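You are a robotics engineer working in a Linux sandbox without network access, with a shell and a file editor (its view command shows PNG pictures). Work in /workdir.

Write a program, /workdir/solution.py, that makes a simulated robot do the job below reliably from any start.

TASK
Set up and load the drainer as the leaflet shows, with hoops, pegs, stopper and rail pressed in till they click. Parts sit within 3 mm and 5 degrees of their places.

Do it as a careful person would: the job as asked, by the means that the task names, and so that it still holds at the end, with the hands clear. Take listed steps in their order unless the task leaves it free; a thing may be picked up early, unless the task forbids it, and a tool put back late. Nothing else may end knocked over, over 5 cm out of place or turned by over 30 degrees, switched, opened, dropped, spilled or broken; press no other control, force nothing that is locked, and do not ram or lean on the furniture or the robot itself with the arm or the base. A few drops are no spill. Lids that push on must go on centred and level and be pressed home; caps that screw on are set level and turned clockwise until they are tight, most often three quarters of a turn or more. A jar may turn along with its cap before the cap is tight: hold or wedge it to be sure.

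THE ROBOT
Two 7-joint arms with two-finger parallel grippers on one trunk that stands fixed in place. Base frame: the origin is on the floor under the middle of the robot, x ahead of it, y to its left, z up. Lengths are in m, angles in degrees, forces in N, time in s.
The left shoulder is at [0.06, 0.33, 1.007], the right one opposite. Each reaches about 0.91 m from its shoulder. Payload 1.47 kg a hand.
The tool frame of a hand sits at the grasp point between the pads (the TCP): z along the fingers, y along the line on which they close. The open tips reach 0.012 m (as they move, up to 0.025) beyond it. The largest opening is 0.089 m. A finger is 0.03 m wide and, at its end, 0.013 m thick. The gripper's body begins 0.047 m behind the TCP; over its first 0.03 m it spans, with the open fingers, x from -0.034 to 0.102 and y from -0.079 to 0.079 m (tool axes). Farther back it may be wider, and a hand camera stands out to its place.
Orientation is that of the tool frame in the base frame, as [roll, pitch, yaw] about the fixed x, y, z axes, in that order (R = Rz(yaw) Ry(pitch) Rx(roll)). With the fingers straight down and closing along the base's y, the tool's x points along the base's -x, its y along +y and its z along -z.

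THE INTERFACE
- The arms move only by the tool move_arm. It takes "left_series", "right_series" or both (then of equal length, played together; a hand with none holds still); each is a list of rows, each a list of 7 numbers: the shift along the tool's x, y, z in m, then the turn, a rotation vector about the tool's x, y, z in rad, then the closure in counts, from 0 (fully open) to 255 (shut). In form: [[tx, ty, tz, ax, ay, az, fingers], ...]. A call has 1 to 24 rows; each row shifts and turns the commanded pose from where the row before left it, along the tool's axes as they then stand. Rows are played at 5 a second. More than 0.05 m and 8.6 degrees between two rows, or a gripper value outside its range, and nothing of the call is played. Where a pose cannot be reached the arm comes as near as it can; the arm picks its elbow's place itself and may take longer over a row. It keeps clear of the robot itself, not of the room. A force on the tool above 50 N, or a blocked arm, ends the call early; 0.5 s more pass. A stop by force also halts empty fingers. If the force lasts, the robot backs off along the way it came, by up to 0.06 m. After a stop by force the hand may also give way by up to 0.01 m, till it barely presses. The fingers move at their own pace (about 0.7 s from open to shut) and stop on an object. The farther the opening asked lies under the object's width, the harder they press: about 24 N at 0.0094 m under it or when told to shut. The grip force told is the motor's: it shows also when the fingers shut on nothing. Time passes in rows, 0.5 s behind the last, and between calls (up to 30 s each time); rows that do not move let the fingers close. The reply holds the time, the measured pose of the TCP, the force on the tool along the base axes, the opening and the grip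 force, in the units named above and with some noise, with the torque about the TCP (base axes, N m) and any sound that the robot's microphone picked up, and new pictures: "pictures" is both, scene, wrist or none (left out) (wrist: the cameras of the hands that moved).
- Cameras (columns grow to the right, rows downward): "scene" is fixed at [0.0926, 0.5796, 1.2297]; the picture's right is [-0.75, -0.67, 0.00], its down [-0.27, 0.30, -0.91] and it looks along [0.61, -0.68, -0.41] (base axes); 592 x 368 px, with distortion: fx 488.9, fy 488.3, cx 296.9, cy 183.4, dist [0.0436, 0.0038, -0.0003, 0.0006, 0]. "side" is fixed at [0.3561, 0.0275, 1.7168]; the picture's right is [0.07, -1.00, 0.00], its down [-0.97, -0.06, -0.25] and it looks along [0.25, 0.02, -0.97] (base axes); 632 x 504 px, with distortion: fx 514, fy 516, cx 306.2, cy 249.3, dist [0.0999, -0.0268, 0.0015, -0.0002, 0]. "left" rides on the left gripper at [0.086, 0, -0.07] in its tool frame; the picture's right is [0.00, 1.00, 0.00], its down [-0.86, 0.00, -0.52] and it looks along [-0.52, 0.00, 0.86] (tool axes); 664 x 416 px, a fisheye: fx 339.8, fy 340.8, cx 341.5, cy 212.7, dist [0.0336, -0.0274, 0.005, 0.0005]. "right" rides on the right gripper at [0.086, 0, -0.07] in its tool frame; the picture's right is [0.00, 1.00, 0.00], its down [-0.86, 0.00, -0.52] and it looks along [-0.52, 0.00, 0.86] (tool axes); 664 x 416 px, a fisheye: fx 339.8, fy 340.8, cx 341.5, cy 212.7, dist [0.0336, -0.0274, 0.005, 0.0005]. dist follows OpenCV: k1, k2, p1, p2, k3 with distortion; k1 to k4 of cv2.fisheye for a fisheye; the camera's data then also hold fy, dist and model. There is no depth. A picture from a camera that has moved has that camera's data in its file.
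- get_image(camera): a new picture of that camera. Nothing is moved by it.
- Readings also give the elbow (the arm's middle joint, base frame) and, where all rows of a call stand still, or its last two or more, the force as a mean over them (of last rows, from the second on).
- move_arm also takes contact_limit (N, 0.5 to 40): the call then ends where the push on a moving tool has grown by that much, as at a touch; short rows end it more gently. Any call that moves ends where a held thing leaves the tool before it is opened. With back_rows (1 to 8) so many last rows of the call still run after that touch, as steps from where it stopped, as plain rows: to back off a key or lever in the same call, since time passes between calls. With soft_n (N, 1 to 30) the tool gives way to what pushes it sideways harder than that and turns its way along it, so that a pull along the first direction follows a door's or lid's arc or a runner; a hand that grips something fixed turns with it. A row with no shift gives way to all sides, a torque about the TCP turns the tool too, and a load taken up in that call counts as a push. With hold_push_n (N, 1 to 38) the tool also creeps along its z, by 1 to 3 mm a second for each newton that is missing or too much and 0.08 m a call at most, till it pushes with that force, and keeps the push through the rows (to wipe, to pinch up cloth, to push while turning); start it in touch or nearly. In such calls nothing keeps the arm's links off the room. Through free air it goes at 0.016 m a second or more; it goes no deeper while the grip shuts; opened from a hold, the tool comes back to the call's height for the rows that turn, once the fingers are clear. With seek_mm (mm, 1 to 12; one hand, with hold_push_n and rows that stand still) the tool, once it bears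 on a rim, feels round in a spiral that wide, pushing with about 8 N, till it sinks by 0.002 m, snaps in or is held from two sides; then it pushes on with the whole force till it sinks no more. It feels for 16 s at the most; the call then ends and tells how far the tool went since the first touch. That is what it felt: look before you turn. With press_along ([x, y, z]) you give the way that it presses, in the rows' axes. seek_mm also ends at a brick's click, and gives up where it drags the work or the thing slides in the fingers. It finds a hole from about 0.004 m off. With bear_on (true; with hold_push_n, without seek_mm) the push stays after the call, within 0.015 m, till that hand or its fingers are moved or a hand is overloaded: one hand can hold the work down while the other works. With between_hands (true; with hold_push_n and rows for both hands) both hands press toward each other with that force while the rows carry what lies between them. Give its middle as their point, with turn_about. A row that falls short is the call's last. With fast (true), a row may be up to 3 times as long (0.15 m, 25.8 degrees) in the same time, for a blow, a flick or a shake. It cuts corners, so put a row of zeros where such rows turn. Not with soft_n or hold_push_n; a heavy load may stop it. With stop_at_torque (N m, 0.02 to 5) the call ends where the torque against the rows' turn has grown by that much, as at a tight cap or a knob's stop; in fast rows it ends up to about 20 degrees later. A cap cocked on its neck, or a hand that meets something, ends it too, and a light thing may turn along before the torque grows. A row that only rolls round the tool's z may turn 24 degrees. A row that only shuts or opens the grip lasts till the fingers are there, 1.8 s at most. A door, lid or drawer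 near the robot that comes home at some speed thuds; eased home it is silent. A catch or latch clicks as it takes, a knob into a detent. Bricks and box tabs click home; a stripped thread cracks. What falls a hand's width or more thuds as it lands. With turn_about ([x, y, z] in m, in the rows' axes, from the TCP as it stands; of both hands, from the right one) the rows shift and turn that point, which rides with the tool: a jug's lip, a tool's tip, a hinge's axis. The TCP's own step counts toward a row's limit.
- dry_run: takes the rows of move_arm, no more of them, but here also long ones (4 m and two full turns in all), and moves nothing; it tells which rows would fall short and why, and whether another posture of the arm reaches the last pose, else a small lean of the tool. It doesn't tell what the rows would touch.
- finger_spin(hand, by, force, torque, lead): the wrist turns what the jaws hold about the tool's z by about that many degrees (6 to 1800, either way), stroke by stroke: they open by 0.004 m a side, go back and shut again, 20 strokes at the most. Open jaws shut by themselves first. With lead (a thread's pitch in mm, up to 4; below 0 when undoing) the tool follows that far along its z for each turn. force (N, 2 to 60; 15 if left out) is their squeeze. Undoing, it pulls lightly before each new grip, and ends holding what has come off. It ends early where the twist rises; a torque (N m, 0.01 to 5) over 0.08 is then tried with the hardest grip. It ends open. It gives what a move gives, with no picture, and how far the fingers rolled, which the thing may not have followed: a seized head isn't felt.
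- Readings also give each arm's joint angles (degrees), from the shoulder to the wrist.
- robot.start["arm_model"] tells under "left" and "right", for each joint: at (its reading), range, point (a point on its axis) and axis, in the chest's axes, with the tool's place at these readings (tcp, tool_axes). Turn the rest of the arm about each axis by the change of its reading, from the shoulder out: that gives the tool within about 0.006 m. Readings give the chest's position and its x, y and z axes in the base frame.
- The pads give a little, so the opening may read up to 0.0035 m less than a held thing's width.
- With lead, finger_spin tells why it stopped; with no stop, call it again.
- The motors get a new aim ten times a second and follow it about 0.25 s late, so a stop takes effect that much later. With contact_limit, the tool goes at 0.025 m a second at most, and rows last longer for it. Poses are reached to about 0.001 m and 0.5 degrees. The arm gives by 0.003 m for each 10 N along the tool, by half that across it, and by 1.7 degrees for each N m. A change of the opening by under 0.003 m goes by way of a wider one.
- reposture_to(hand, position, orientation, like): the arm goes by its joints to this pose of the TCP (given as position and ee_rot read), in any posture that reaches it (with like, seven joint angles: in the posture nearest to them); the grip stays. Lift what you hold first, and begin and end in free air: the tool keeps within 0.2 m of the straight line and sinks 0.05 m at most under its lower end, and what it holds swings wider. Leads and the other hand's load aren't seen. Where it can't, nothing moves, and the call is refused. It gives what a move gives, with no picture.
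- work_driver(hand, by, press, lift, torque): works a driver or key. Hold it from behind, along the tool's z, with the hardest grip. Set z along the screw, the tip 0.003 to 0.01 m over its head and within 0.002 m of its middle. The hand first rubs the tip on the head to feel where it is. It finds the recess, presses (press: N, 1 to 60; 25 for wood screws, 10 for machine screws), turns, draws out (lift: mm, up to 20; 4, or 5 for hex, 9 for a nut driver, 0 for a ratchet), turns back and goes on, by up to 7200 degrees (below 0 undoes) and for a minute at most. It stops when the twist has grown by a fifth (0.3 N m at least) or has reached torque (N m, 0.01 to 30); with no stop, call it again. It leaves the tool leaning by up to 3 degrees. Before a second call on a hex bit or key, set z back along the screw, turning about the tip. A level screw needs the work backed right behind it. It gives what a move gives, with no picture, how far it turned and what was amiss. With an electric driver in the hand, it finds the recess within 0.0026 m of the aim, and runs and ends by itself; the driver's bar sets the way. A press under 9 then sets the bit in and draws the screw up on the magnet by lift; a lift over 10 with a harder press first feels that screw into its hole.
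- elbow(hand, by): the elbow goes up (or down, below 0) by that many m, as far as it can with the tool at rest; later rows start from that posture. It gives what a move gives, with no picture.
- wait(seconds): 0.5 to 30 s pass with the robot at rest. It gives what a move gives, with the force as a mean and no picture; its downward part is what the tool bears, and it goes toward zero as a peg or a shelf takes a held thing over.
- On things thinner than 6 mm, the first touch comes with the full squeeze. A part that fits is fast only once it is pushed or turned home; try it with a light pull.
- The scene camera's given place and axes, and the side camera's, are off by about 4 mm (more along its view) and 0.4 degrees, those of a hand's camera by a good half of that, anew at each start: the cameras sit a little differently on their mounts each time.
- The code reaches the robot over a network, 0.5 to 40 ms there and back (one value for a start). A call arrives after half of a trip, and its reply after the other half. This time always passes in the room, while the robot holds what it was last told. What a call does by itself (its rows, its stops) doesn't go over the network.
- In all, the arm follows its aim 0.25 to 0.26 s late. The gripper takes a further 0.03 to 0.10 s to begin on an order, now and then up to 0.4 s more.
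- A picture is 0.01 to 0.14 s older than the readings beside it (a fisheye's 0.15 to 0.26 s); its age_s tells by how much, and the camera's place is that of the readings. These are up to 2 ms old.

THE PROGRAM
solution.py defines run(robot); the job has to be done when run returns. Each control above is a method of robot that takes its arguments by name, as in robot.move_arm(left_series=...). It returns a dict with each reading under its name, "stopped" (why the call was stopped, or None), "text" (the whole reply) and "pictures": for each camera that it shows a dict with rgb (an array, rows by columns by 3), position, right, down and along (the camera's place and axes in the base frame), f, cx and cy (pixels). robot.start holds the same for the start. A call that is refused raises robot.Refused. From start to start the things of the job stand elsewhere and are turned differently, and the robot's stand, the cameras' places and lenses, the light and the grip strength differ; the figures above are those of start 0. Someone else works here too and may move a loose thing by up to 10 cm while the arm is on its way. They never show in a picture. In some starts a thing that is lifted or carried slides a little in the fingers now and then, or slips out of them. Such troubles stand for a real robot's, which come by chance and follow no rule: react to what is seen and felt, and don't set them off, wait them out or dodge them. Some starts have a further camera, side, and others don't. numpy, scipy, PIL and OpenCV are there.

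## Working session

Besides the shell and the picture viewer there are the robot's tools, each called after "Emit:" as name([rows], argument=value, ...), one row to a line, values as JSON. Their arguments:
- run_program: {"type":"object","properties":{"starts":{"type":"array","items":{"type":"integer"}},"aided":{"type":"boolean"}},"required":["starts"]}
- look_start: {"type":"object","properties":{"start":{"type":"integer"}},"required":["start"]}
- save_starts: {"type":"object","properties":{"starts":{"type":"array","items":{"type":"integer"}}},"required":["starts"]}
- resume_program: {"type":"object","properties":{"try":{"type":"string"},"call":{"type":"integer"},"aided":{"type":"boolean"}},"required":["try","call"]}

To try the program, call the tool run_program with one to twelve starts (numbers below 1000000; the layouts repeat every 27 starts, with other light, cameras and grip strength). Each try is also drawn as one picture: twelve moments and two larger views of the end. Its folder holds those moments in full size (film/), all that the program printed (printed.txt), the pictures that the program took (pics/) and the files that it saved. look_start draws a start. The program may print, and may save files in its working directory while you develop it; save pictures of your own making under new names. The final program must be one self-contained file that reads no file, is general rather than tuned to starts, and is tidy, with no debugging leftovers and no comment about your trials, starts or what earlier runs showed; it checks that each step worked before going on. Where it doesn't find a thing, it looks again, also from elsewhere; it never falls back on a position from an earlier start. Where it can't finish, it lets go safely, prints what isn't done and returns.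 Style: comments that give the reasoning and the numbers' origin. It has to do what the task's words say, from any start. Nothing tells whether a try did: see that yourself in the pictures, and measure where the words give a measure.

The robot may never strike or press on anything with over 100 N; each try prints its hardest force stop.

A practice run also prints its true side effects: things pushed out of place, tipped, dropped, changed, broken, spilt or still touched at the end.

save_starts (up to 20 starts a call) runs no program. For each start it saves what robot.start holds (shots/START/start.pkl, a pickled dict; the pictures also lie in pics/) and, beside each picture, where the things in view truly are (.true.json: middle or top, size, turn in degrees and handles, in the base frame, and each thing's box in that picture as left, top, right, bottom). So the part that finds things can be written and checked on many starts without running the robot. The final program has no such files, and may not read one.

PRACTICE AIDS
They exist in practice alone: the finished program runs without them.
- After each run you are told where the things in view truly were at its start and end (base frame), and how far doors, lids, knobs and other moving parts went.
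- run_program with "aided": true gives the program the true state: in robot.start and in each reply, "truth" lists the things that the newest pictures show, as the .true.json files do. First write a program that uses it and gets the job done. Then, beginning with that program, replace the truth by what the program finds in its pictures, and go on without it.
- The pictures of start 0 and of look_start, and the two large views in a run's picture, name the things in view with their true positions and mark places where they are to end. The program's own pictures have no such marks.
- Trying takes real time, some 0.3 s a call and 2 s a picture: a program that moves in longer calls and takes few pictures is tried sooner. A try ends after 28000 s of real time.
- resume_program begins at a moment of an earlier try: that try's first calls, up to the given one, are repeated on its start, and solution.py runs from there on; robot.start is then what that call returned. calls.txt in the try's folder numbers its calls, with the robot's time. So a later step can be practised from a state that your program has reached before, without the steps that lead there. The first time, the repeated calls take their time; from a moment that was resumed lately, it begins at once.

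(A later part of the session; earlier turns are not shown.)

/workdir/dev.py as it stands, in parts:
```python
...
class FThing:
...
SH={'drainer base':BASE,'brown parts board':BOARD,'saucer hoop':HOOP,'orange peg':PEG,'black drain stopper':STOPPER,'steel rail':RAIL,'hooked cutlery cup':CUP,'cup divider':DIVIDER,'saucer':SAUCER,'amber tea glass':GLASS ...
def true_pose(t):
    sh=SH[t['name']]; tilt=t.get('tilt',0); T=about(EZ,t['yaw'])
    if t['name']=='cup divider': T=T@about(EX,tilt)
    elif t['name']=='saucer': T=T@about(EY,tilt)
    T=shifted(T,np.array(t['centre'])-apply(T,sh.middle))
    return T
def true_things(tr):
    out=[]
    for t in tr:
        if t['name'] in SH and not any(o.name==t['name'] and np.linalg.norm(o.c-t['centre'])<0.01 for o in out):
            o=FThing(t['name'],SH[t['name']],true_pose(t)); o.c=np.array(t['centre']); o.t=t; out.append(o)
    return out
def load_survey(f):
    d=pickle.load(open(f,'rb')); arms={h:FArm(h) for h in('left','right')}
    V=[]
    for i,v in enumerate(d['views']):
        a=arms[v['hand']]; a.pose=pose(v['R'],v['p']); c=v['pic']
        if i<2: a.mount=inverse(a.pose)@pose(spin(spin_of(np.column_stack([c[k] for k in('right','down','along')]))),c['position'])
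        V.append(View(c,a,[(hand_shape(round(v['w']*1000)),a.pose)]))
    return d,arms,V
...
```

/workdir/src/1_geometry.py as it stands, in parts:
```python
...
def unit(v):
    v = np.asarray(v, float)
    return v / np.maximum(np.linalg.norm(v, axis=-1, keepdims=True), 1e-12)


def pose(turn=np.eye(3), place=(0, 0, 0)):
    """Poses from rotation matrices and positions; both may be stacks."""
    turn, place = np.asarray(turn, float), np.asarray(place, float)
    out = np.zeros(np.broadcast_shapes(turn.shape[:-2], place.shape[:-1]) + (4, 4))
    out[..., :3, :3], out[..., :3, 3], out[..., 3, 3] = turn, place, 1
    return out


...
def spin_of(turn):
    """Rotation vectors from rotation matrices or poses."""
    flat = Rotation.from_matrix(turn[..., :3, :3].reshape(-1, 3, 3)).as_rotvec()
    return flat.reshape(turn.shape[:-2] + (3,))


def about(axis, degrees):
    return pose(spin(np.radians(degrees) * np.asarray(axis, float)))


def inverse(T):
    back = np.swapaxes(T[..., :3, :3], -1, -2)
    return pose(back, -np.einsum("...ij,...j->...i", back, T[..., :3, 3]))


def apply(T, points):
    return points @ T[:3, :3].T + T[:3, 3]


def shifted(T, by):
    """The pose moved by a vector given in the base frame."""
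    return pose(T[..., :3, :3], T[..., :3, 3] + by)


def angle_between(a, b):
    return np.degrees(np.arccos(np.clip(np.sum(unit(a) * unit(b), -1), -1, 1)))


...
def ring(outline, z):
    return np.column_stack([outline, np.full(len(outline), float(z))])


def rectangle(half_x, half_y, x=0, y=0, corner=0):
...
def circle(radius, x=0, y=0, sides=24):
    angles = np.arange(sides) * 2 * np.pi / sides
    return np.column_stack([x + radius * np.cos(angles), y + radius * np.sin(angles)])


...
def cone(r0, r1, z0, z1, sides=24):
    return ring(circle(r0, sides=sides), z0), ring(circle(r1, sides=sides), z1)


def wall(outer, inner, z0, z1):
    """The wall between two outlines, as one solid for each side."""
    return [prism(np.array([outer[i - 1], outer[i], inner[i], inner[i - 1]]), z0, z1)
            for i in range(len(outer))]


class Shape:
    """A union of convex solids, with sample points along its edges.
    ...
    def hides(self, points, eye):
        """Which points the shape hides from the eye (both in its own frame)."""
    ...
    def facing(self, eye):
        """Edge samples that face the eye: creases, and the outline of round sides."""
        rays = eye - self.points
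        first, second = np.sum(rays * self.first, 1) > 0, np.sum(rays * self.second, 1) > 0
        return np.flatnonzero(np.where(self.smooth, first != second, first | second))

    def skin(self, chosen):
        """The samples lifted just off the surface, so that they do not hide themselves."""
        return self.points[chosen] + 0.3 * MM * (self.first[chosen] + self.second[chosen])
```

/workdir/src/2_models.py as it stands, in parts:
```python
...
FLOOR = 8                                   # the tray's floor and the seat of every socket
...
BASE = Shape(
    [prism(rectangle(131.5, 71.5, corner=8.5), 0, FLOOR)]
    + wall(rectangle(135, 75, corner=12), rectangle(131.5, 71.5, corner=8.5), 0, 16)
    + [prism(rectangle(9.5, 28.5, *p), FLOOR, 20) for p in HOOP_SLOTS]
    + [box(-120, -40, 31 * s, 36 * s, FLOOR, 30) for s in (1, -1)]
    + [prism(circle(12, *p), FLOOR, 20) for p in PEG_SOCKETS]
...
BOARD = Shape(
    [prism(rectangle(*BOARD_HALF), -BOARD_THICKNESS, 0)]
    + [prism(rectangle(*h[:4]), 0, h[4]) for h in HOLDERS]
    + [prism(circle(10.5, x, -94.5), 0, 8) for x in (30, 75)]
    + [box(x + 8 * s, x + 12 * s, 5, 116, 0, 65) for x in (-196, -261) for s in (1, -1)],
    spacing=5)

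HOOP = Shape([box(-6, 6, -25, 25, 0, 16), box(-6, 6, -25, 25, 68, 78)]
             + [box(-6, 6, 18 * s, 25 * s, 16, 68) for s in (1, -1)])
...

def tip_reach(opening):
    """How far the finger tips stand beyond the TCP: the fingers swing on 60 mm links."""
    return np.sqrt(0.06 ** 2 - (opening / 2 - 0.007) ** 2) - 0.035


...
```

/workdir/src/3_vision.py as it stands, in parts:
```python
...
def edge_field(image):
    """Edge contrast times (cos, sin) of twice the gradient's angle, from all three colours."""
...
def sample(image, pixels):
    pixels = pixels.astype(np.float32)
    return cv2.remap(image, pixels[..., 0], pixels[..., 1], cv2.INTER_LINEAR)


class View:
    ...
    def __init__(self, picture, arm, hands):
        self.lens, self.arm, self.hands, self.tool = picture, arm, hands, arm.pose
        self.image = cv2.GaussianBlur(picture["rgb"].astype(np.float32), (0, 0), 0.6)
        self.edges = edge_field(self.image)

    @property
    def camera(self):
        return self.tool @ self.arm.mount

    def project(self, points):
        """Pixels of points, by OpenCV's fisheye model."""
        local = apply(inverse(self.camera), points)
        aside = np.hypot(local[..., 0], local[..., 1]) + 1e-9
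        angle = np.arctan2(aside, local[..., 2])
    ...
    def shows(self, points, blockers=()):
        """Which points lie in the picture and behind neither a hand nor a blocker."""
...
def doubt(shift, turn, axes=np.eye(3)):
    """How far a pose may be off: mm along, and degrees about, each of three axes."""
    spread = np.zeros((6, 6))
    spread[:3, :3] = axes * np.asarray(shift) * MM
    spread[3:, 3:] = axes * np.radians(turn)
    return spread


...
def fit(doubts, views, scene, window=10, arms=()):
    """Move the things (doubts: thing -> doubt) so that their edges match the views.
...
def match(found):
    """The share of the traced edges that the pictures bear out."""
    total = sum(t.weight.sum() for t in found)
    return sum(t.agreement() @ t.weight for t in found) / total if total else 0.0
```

```bash
cd /workdir; python3 - <<'EOF'
p='/workdir/src/2_models.py'; s=open(p).read()
a=s.index('HOOP = Shape'); b=s.index('def tip_reach')
s=s[:a]+'''HOOP = Shape([box(-6, 6, -25, 25, 0, 17.5), box(-6, 6, -25, 25, 69, 78)]
             + [box(-6, 6, 18 * s, 25 * s, 17.5, 69) for s in (1, -1)])
PEG = Shape([cone(7, 7, 0, 57), cone(7, 6.3, 57, 57.7)], spacing=2)
STOPPER = Shape([cone(6, 6, 0, 8), cone(8.8, 8.8, 8, 23.6)], spacing=1.5)
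RAIL = Shape([box(-6, 6, -50, 50, 0, 15.5)]
             + [box(-2.7, 2.7, 42.4 * s, 48.4 * s, 15.5, 120) for s in (1, -1)]
             + [box(-2.7, 2.7, -42.4, 42.4, z, z + 10) for z in (41, 101)])
# The cup's hook is on its +x side; two pairs of ribs form the divider's groove.
CUP = Shape([box(-26, 13, -34.4, 34.4, 0, 3)]
            + wall(rectangle(22, 36.8, -6.5), rectangle(19.5, 34.4, -6.5), 0, 84)
            + [box(13.5, 28.4, -35, 35, 84, 86.7), box(26, 28.4, -35, 35, 71.5, 84)]
            + [box(x, x + 3, 2 * s, 5.2 * s, 3, 77) for x in (-26, 10) for s in (1, -1)])
DIVIDER = Shape([box(-18.5, 18.5, -1.5, 1.5, 0, 84), box(-13.5, 13.5, -6, 6, 84, 99)])
# The saucer's z is its axis and points to its hollow side.
SAUCER = Shape([cone(30, 60, 0, 9.5, 48), cone(60, 60, 9.5, 14, 48)],
               [ring(circle(60.1, sides=48), 9.5)], spacing=4)
GLASS = Shape([cone(28.3, 23.7, 0, 71.5, 36)])    # upside down, mouth at z = 0


'''+s[b:]
open(p,'w').write(s)
EOF
cat > t6.py <<'EOF'
from dev import *
np.set_printoptions(precision=2,suppress=True,linewidth=200)
from collections import defaultdict
C=defaultdict(list)
PT={'drainer base':[(40,0,8),(-20,0,8),(80,20,8)],'brown parts board':[(160,-30,0),(-150,-30,0),(-300,0,0),(0,-50,0),(-160,-130,0)],'saucer hoop':[(0,0,78),(0,10,78)],'orange peg':[(0,0,57.7)],'black drain stopper':[(0,0,23.6)],'steel rail':[(4.5,0,15.5),(-4.5,0,15.5)],'hooked cutlery cup':[(21,0,86.7),(-28.5,0,50),(-6,36.8,50),(-6,-36.8,50)],'cup divider':[(0,1.5,40)],'saucer':[(-60.1,0,12),(-52.1,30,12),(-52.1,-30,12)],'amber tea glass':[(0,0,71.5),(26.2,0,36),(-26.2,0,36),(0,26.2,36),(0,-26.2,36)]}
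for f in sorted(glob.glob('runs/009*/survey.pkl')):
    d,arms,V=load_survey(f); S=true_things(d['truth']); base=[t for t in S if t.shape is BASE][0]
    for w in (12,5): F=fit({base:doubt((3,3,3),(0.3,0.3,1))},V,S,w,list(arms.values()))
    for t in S:
        if 'start38' in f and t.shape is DIVIDER: continue
        if t.shape is SAUCER: fit({t:doubt(2,1.5)},V[2:],S,6); P=np.array(PT[t.name])*MM; P=np.vstack([P,P*[-1,1,1]])
        else: P=np.array(PT[t.name])*MM
        P=apply(t.pose,P+0.0003*unit(P-t.shape.middle))
        for v in V[2:]:
            ok=v.shows(P+[0,0,0.0005],[(o.shape,o.pose) for o in S])
            if ok.any():
                for c in sample(v.image,v.project(P[ok])[None])[0]: C[t.name].append(c)
for k,c in C.items():
    c=np.array(c)+4; q=[2,15,50,85,98]
    print('%-22s'%k,len(c),'R/G',np.percentile(np.log(c[:,0]/c[:,1]),q),'B/G',np.percentile(np.log(c[:,2]/c[:,1]),q),'G',np.percentile(c[:,1],q).round())
EOF
python3 t6.py
```

```text
drainer base           266 R/G [-0.12 -0.05  0.01  0.04  0.12] B/G [-0.13 -0.1  -0.05  0.01  0.04] G [114. 133. 156. 177. 193.]
hooked cutlery cup     91 R/G [-0.07 -0.01  0.03  0.08  0.15] B/G [-0.15 -0.11 -0.05 -0.01  0.03] G [ 87. 126. 186. 222. 259.]
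cup divider            49 R/G [-0.79 -0.74 -0.64 -0.58 -0.43] B/G [-0.14 -0.1  -0.05 -0.02  0.03] G [ 90. 100. 111. 127. 147.]
saucer                 310 R/G [-0.32 -0.24 -0.14 -0.    0.08] B/G [-0.01  0.08  0.31  0.42  0.5 ] G [ 58.  70.  85. 112. 169.]
amber tea glass        400 R/G [0.04 0.11 0.3  0.42 0.52] B/G [-0.53 -0.45 -0.27 -0.08  0.02] G [ 50.  63.  80. 104. 137.]
saucer hoop            517 R/G [-0.8  -0.7  -0.57 -0.44 -0.26] B/G [-0.13 -0.09 -0.05  0.01  0.05] G [ 98. 109. 125. 143. 176.]
orange peg             159 R/G [0.35 0.44 0.52 0.55 0.6 ] B/G [-0.99 -0.89 -0.79 -0.61 -0.5 ] G [ 97. 107. 122. 138. 174.]
black drain stopper    52 R/G [-0.09 -0.01  0.05  0.09  0.19] B/G [-0.16 -0.13 -0.07 -0.02  0.02] G [29. 37. 42. 51. 65.]
steel rail             109 R/G [-0.82 -0.69 -0.53 -0.43 -0.31] B/G [-0.15 -0.1  -0.07 -0.01  0.04] G [ 64.  85.  99. 126. 155.]
brown parts board      368 R/G [-0.01  0.07  0.13  0.17  0.26] B/G [-0.2  -0.15 -0.11 -0.04  0.01] G [ 59.  69.  81.  98. 117.]
```

```bash
cd /workdir; cat >> src/2_models.py <<'EOF'


# Colours as log(red / green), log(blue / green) and log(brightness / the
# picture's median), each with its tolerance. Shade changes only the last.
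COLOURS = {"teal": ((-0.65, -0.05, 0.0), (0.22, 0.15, 1.0)),
           "orange": ((0.52, -0.85, 0.3), (0.15, 0.22, 1.0)),
           "amber": ((0.38, -0.42, -0.2), (0.13, 0.17, 0.7)),
           "blue": ((-0.22, 0.40, -0.2), (0.18, 0.20, 1.0)),
           "black": ((0.03, -0.06, -1.15), (0.15, 0.15, 0.35)),
           "pale": ((0.02, -0.05, 0.65), (0.13, 0.13, 0.5)),
           "brown": ((0.13, -0.11, -0.2), (0.13, 0.13, 0.4))}


def lattice(xs, ys, zs):
    return np.array(list(itertools.product(xs, ys, zs)), float)


class Kind:
    """What the parts of one kind have in common.

    core: points inside the part (mm) that show its colour from every side.
    stances: the ways it can rest, as turns; the first is how it is laid out.
    twins: the turns that leave it looking the same (round: any about its z).
    """

    def __init__(self, name, shape, colour, core, stances=(np.eye(4),), twins=(0,), round_=False):
        self.name, self.shape, self.round = name, shape, round_
        self.colour, self.core = list(COLOURS).index(colour), np.asarray(core, float) * MM
        self.twins = [about(EZ, angle) for angle in twins]
        self.stances = [shifted(s, -apply(s, shape.corners)[:, 2].min() * EZ
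                                - apply(s, shape.middle) * (1, 1, 0)) for s in stances]


UPRIGHT, INVERTED = np.eye(4), about(EX, 180)
TRAY = Kind("base", BASE, "pale", lattice((-25, 40, 95), (-20, 20, 55), (FLOOR,)))
PARTS_BOARD = Kind("board", BOARD, "brown", lattice((-300, -150, 150, 300), (-125, -40), (0,)))
HOOPS = Kind("hoop", HOOP, "teal",
             np.vstack([lattice((0,), (-21.5, 21.5), (12, 32, 52, 73)), lattice((0,), (-7, 7), (12, 73))]),
             (UPRIGHT, about(EY, 90), about(EX, 90)), twins=(0, 180))
PEGS = Kind("peg", PEG, "orange", lattice((0,), (0,), (13, 23, 33, 43, 53)),
            (UPRIGHT, about(EY, 90)), round_=True)
STOPPERS = Kind("stopper", STOPPER, "black", lattice((-4, 4), (-4, 4), (12, 20)),
                (UPRIGHT, about(EY, 90), INVERTED), round_=True)
RAILS = Kind("rail", RAIL, "teal", lattice((0,), (-44, -22, 0, 22, 44), (12,)),
             (UPRIGHT, about(EY, 91.5)), twins=(0, 180))
CUPS = Kind("cup", CUP, "pale", lattice((-24, 11), (-32, 0, 32), (40, 80)),
            (UPRIGHT, about(EY, -90), about(EX, 90), about(EX, -90), about(EY, 80), INVERTED))
DIVIDERS = Kind("divider", DIVIDER, "teal",
                np.vstack([lattice((-13, 13), (0,), (6, 30, 54, 78)), lattice((-8, 8), (0,), (92,))]),
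                (about(EX, 87), about(EY, 90)), twins=(0, 180))
SAUCERS = Kind("saucer", SAUCER, "blue", ring(circle(60, sides=24), 12),
               (about(EY, 90), UPRIGHT, INVERTED), round_=True)
GLASSES = Kind("glass", GLASS, "amber", lattice((-10, 10), (-10, 10), (30, 66)),
               (UPRIGHT, about(EY, 86.3), INVERTED), round_=True)


class Thing:
    """One thing in the room, as the program believes it to be."""

    def __init__(self, kind, place):
        self.kind, self.shape, self.pose = kind, kind.shape, place

    @property
    def middle(self):
        return apply(self.pose, self.shape.middle)
EOF
python3 - <<'EOF'
p='/workdir/src/3_vision.py'; s=open(p).read()
s=s.replace('''        self.edges = edge_field(self.image)
''','''        self.edges = edge_field(self.image)

    @functools.cached_property
    def tints(self):
        """How well each pixel fits each of the colours (0 to 255)."""
        red, green, blue = cv2.split(np.log(self.image + 4))
        measures = np.dstack([red - green, blue - green, green - np.median(green)])
        return np.dstack([255 * np.exp(-0.5 * np.sum(((measures - middle) / spread) ** 2, -1))
                          for middle, spread in np.float32(list(COLOURS.values()))]).astype(np.uint8)
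''')
s+='''

def tint(thing, views, scene):
    """How well the thing's core shows its colour where nothing else hides it."""
    core, values = apply(thing.pose, thing.kind.core), []
    blockers = [(t.shape, t.pose) for t in scene if t is not thing]
    for view in views:
        seen = view.shows(core + 0.5 * MM * EZ, blockers)
        if seen.any():
            values.append(sample(view.tints[..., thing.kind.colour], view.project(core[seen])[None])[0])
    return np.concatenate(values).mean() / 255 if values else 0.0


class Search:
    """Looks for things by stacking the views, as seen from above, level by level.

    An edge or a colour that really lies at a level falls on the same spot in
    all views; anything higher or lower is smeared out.
    """

    BINS = 8

    def __init__(self, views, low, high, cell):
        self.views, self.cell, self.low = views, cell, np.array(low[:2])
        self.size = 8 * np.ceil((np.array(high[:2]) - self.low) / cell / 8).astype(int)
        self.levels = {}

    def level(self, index):
        """Evidence for edges in each of the directions, then for each colour."""
        if index not in self.levels:
            # Projecting every eighth point is enough: the lens bends smoothly.
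            xs, ys = (low + self.cell * (np.arange(-8, n + 8, 8) + 3.5) for low, n in zip(self.low, self.size))
            points = lattice(xs, ys, (index * 2 * self.cell,))
            edges = tints = count = 0
            for view in self.views:
                coarse = np.column_stack([view.project(points), view.shows(points)])
                fine = cv2.resize(np.float32(coarse).reshape(len(xs), len(ys), 3), None, fx=8, fy=8)[8:-8, 8:-8]
                seen = np.float32(fine[..., 2:] > 0.75)
                field = edge_field(sample(view.image, fine))
                edges = edges + seen * field / (cv2.magnitude(field[..., 0], field[..., 1])[..., None] + 0.04)
                tints, count = tints + seen * sample(view.tints, fine), count + seen
            edges, tints = edges / np.maximum(count, 1.5), tints / np.maximum(count, 1.5) / 255
            angles = 2 * np.pi * np.arange(self.BINS) / self.BINS
            maps = [cv2.dilate(edges @ np.float32([np.cos(a), np.sin(a)]), np.ones((3, 3))) for a in angles]
            self.levels[index] = np.stack(maps + list(np.moveaxis(tints, -1, 0))).astype(np.float16)
        return self.levels[index]

    def template(self, kind, stance):
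        """The level edges that show from above, and their directions."""
        shape, eye = kind.shape, apply(inverse(stance), np.array([0.01, 0.02, 2.0]))
        chosen = shape.facing(eye)
        chosen = chosen[~shape.hides(shape.skin(chosen), eye)]
        along = shape.along[chosen] @ stance[:3, :3].T
        level = np.flatnonzero(np.abs(along[:, 2]) < 0.6)
        level = level[np.random.default_rng(0).permutation(len(level))[:90]]
        return apply(stance, shape.points[chosen[level]]), along[level]

    def gather(self, points, channels, cache):
        """The mean evidence under the points, for every place of their origin."""
        total = np.zeros(self.size, np.float32)
        steps = np.round(points / (self.cell, self.cell, 2 * self.cell)).astype(int)
        for (i, j, k), channel in zip(steps, channels):
            if (k, channel) not in cache:
                cache[k, channel] = self.level(k)[channel].astype(np.float32)
            source = cache[k, channel][max(i, 0):max(self.size[0] + i, 0), max(j, 0):max(self.size[1] + j, 0)]
            total[max(-i, 0):, max(-j, 0):][:source.shape[0], :source.shape[1]] += source
        return total / len(points)

    def guesses(self, kind, stances, heights, count):
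        """The likeliest poses of a kind, resting in one of the stances at one of the heights."""
        found = []
        for stance in stances:
            points, along = self.template(kind, stance)
            core, cache = apply(stance, kind.core), {}
            span = 360 / len(kind.twins) if abs(stance[2, 2]) > 0.9 else 360
            turns = int(np.radians(span) * np.hypot(*points.T[:2]).max() / (2.5 * self.cell)) + 1
            if kind.round and abs(stance[2, 2]) > 0.9:
                turns = 1
            options = [at(z=z) @ about(EZ, yaw) for z in heights for yaw in np.arange(turns) * span / turns]
            best, which = np.full(self.size, -1.0, np.float32), np.zeros(self.size, int)
            for n, option in enumerate(options):
                dx, dy, _ = (along @ option[:3, :3].T).T
                bins = np.round(-np.arctan2(dy, dx) / np.pi * self.BINS).astype(int) % self.BINS
                score = ((self.gather(apply(option, points), bins, cache) + 0.05)
                         * (self.gather(apply(option, core), [self.BINS + kind.colour] * len(core), cache) + 0.1))
                which[score > best] = n
                best = np.maximum(best, score)
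            for i, j in np.argwhere(best == cv2.dilate(best, np.ones((9, 9)))):
                found.append((best[i, j], at(*(self.low + self.cell * np.array([i, j]))) @ options[which[i, j]] @ stance))
        found.sort(key=lambda entry: -entry[0])
        self.scores = [s for s, _ in found[:count]]
        return [place for _, place in found[:count]]
'''
open(p,'w').write(s)
p='/workdir/dev.py'; s=open(p).read()
s=s.replace("o=FThing(t['name'],SH[t['name']],true_pose(t));","o=Thing(KD[t['name']],true_pose(t)); o.name=t['name'];")
s=s.replace("def true_pose","KD={n:[k for k in (TRAY,PARTS_BOARD,HOOPS,PEGS,STOPPERS,RAILS,CUPS,DIVIDERS,SAUCERS,GLASSES) if k.shape is sh][0] for n,sh in SH.items()}\ndef true_pose")
open(p,'w').write(s)
EOF
cat > t7.py <<'EOF'
from dev import *
np.set_printoptions(precision=2,suppress=True,linewidth=200)
def err(th,S):
    c=[t for t in S if t.kind is th.kind]; t=min(c,key=lambda t:np.linalg.norm(t.middle-th.middle))
    a=angle_between(t.pose[:3,2],th.pose[:3,2]) if th.kind.round else min(np.degrees(np.linalg.norm(spin_of(inverse(t.pose@w)@th.pose))) for w in th.kind.twins)
    return np.linalg.norm(t.middle-th.middle)*1000,a
for f in sorted(glob.glob('runs/009*/survey.pkl'))[int(sys.argv[1]):int(sys.argv[2])]:
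    d,arms,V=load_survey(f); S=true_things(d['truth']); t0=time.time()
    s=Search(V[2:],(0.4,-0.6),(0.95,0.6),0.004)
    G=s.guesses(TRAY,TRAY.stances,np.arange(0.68,0.83,0.008),3); print(f[9:16],'base',np.array(s.scores),[np.round(err(Thing(TRAY,g),S)).tolist() for g in G],'%.1fs'%(time.time()-t0))
    base=Thing(TRAY,G[0])
    fit({base:doubt(5,(0.3,0.3,2))},V[2:],[],12)
    for w in (12,5): F=fit({base:doubt((3,3,3),(0.3,0.3,1))},V,[],w,list(arms.values()))
    z=base.pose[2,3]; print('   base',np.array(err(base,S)),'%.2f'%match(F),'%.1fs'%(time.time()-t0))
    G=s.guesses(PARTS_BOARD,[np.eye(4)],[z],3); print('   board',np.array(s.scores),[np.round(err(Thing(PARTS_BOARD,g),S)).tolist() for g in G],'%.1fs'%(time.time()-t0))
    y=base.pose[1,3]; s=Search(V[2:],(0.46,y-0.42),(0.86,y+0.40),0.002)
    for k,n in ((HOOPS,3),(PEGS,2),(STOPPERS,1),(RAILS,1),(CUPS,1),(DIVIDERS,1),(SAUCERS,2),(GLASSES,2)):
        G=s.guesses(k,k.stances if k is DIVIDERS else k.stances[:1],[z,z-0.012],n+3); o=[]
        for g,sc in zip(G,s.scores):
            th=Thing(k,g); e0=err(th,S); F=fit({th:doubt(3,3)},V[2:],[base],8); e=err(th,S); o.append('%s %.2f m%.2f t%.2f (%.0f/%.0f>%.1f/%.1f)'%('*' if e[0]<3 and e[1]<5 else ' ',sc,match(F),tint(th,V[2:],[base]),*e0,*e))
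        print('   %-8s'%k.name,' |'.join(o),'%.1fs'%(time.time()-t0))
EOF
python3 t7.py 0 2
```

```text
start28 base [0.81 0.52 0.46] [[5.0, 1.0], [67.0, 171.0], [77.0, 98.0]] 15.9s
   base [1.09 0.19] 0.82 19.0s
   board [0.57 0.39 0.38] [[2.0, 0.0], [73.0, 0.0], [53.0, 0.0]] 20.2s
   hoop     * 0.69 m0.71 t0.82 (1/5>0.4/0.2) |* 0.66 m0.68 t0.83 (2/5>0.2/0.9) |* 0.62 m0.73 t0.80 (1/5>0.4/0.5) |  0.34 m0.16 t0.61 (214/5>211.9/4.8) |  0.26 m0.43 t0.26 (246/5>240.7/1.6) |  0.24 m0.32 t0.57 (28/90>30.8/89.2) 25.4s
   peg      * 0.59 m0.62 t0.63 (4/0>2.0/4.5) |* 0.54 m0.72 t0.57 (2/0>0.8/0.9) |  0.10 m0.53 t0.15 (275/0>271.4/5.2) |  0.08 m0.51 t0.09 (321/0>319.9/1.7) |  0.08 m0.39 t0.12 (389/0>389.4/1.3) 27.9s
   stopper  * 0.62 m0.88 t0.57 (2/0>0.8/0.2) |  0.24 m0.67 t0.25 (195/0>195.1/0.5) |  0.18 m0.36 t0.23 (61/0>62.2/1.2) |  0.16 m0.00 t0.00 (285/0>285.0/1.8) 28.8s
   rail     * 0.74 m0.73 t0.73 (2/0>1.5/0.4) |  0.43 m0.18 t0.81 (144/6>143.2/4.5) |  0.35 m0.19 t0.90 (148/0>146.4/4.4) |  0.31 m0.17 t0.74 (163/6>162.4/5.0) 32.1s
   cup      * 0.57 m0.73 t0.75 (4/2>1.6/0.3) |  0.46 m0.57 t0.77 (16/178>11.5/179.4) |  0.38 m0.36 t0.83 (388/37>389.1/36.8) |  0.38 m0.40 t0.74 (359/37>356.4/36.3) 36.0s
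   divider  * 0.85 m0.84 t0.91 (2/1>1.1/0.6) |  0.43 m0.34 t0.71 (21/90>21.4/86.7) |  0.37 m0.35 t0.82 (5/90>3.6/88.0) |  0.36 m0.56 t0.35 (147/90>146.2/87.3) 40.5s
   saucer   * 0.30 m0.69 t0.28 (1/1>1.5/0.5) |* 0.23 m0.67 t0.23 (2/1>1.2/0.1) |  0.18 m0.35 t0.35 (581/175>579.7/174.9) |  0.16 m0.32 t0.35 (588/175>587.0/175.3) |  0.15 m0.28 t0.39 (570/90>568.7/90.6) 44.7s
   glass    * 0.54 m0.71 t0.83 (1/0>0.6/0.5) |* 0.50 m0.70 t0.77 (3/0>0.7/0.9) |  0.10 m0.22 t0.29 (51/0>49.8/4.9) |  0.10 m0.14 t0.35 (50/0>49.6/5.7) |  0.10 m0.27 t0.21 (258/0>257.6/2.8) 45.8s
start31 base [0.77 0.48 0.43] [[3.0, 3.0], [75.0, 171.0], [64.0, 92.0]] 16.9s
   base [0.87 0.23] 0.82 19.7s
   board [0.6  0.42 0.38] [[4.0, 0.0], [67.0, 1.0], [127.0, 2.0]] 20.8s
   hoop     * 0.59 m0.68 t0.76 (1/5>0.4/0.3) |* 0.57 m0.70 t0.75 (2/5>0.3/0.4) |* 0.55 m0.71 t0.75 (1/5>0.3/0.1) |  0.26 m0.39 t0.26 (264/5>264.0/5.1) |  0.25 m0.34 t0.23 (250/5>251.2/5.2) |  0.22 m0.34 t0.52 (29/90>31.1/88.5) 25.3s
   peg      * 0.48 m0.75 t0.61 (4/0>0.3/0.5) |* 0.47 m0.78 t0.55 (3/0>0.6/0.8) |  0.12 m0.45 t0.10 (273/0>270.5/3.2) |  0.12 m0.43 t0.18 (358/0>358.5/2.9) |  0.11 m0.31 t0.14 (395/0>395.6/2.1) 26.8s
   stopper  * 0.54 m0.81 t0.60 (2/0>0.7/1.0) |  0.21 m0.00 t0.00 (268/0>269.6/0.7) |  0.18 m0.58 t0.00 (370/0>368.2/1.2) |  0.18 m0.68 t0.17 (203/0>201.6/0.5) 27.7s
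   rail     * 0.68 m0.73 t0.63 (2/0>1.1/0.4) |  0.26 m0.29 t0.56 (308/6>308.3/7.0) |  0.26 m0.24 t0.48 (317/0>314.4/4.1) |  0.25 m0.33 t0.58 (267/6>268.5/5.7) 31.1s
   cup      * 0.72 m0.74 t0.71 (2/3>0.6/0.3) |  0.39 m0.26 t0.63 (28/80>27.8/80.3) |  0.36 m0.32 t0.67 (34/3>33.8/2.4) |  0.33 m0.36 t0.70 (386/61>383.6/60.4) 34.3s
   divider  * 0.46 m0.67 t0.70 (1/2>1.0/2.0) |  0.40 m0.50 t0.38 (139/102>140.9/100.4) |  0.29 m0.41 t0.47 (400/142>402.7/138.3) |  0.26 m0.35 t0.49 (7/172>7.6/175.5) 37.9s
   saucer   * 0.23 m0.64 t0.19 (1/1>0.8/0.1) |* 0.22 m0.70 t0.20 (0/1>1.1/0.4) |  0.15 m0.25 t0.28 (589/5>588.2/5.5) |  0.14 m0.27 t0.28 (601/170>600.0/171.8) |  0.14 m0.29 t0.17 (548/147>547.7/154.5) 41.4s
   glass    * 0.55 m0.70 t0.84 (2/0>0.5/0.4) |* 0.46 m0.68 t0.76 (1/0>0.2/0.2) |  0.14 m0.12 t0.59 (41/0>40.1/3.9) |  0.13 m0.20 t0.54 (37/0>38.3/1.3) |  0.12 m0.16 t0.47 (45/0>39.5/2.0) 42.1s
```

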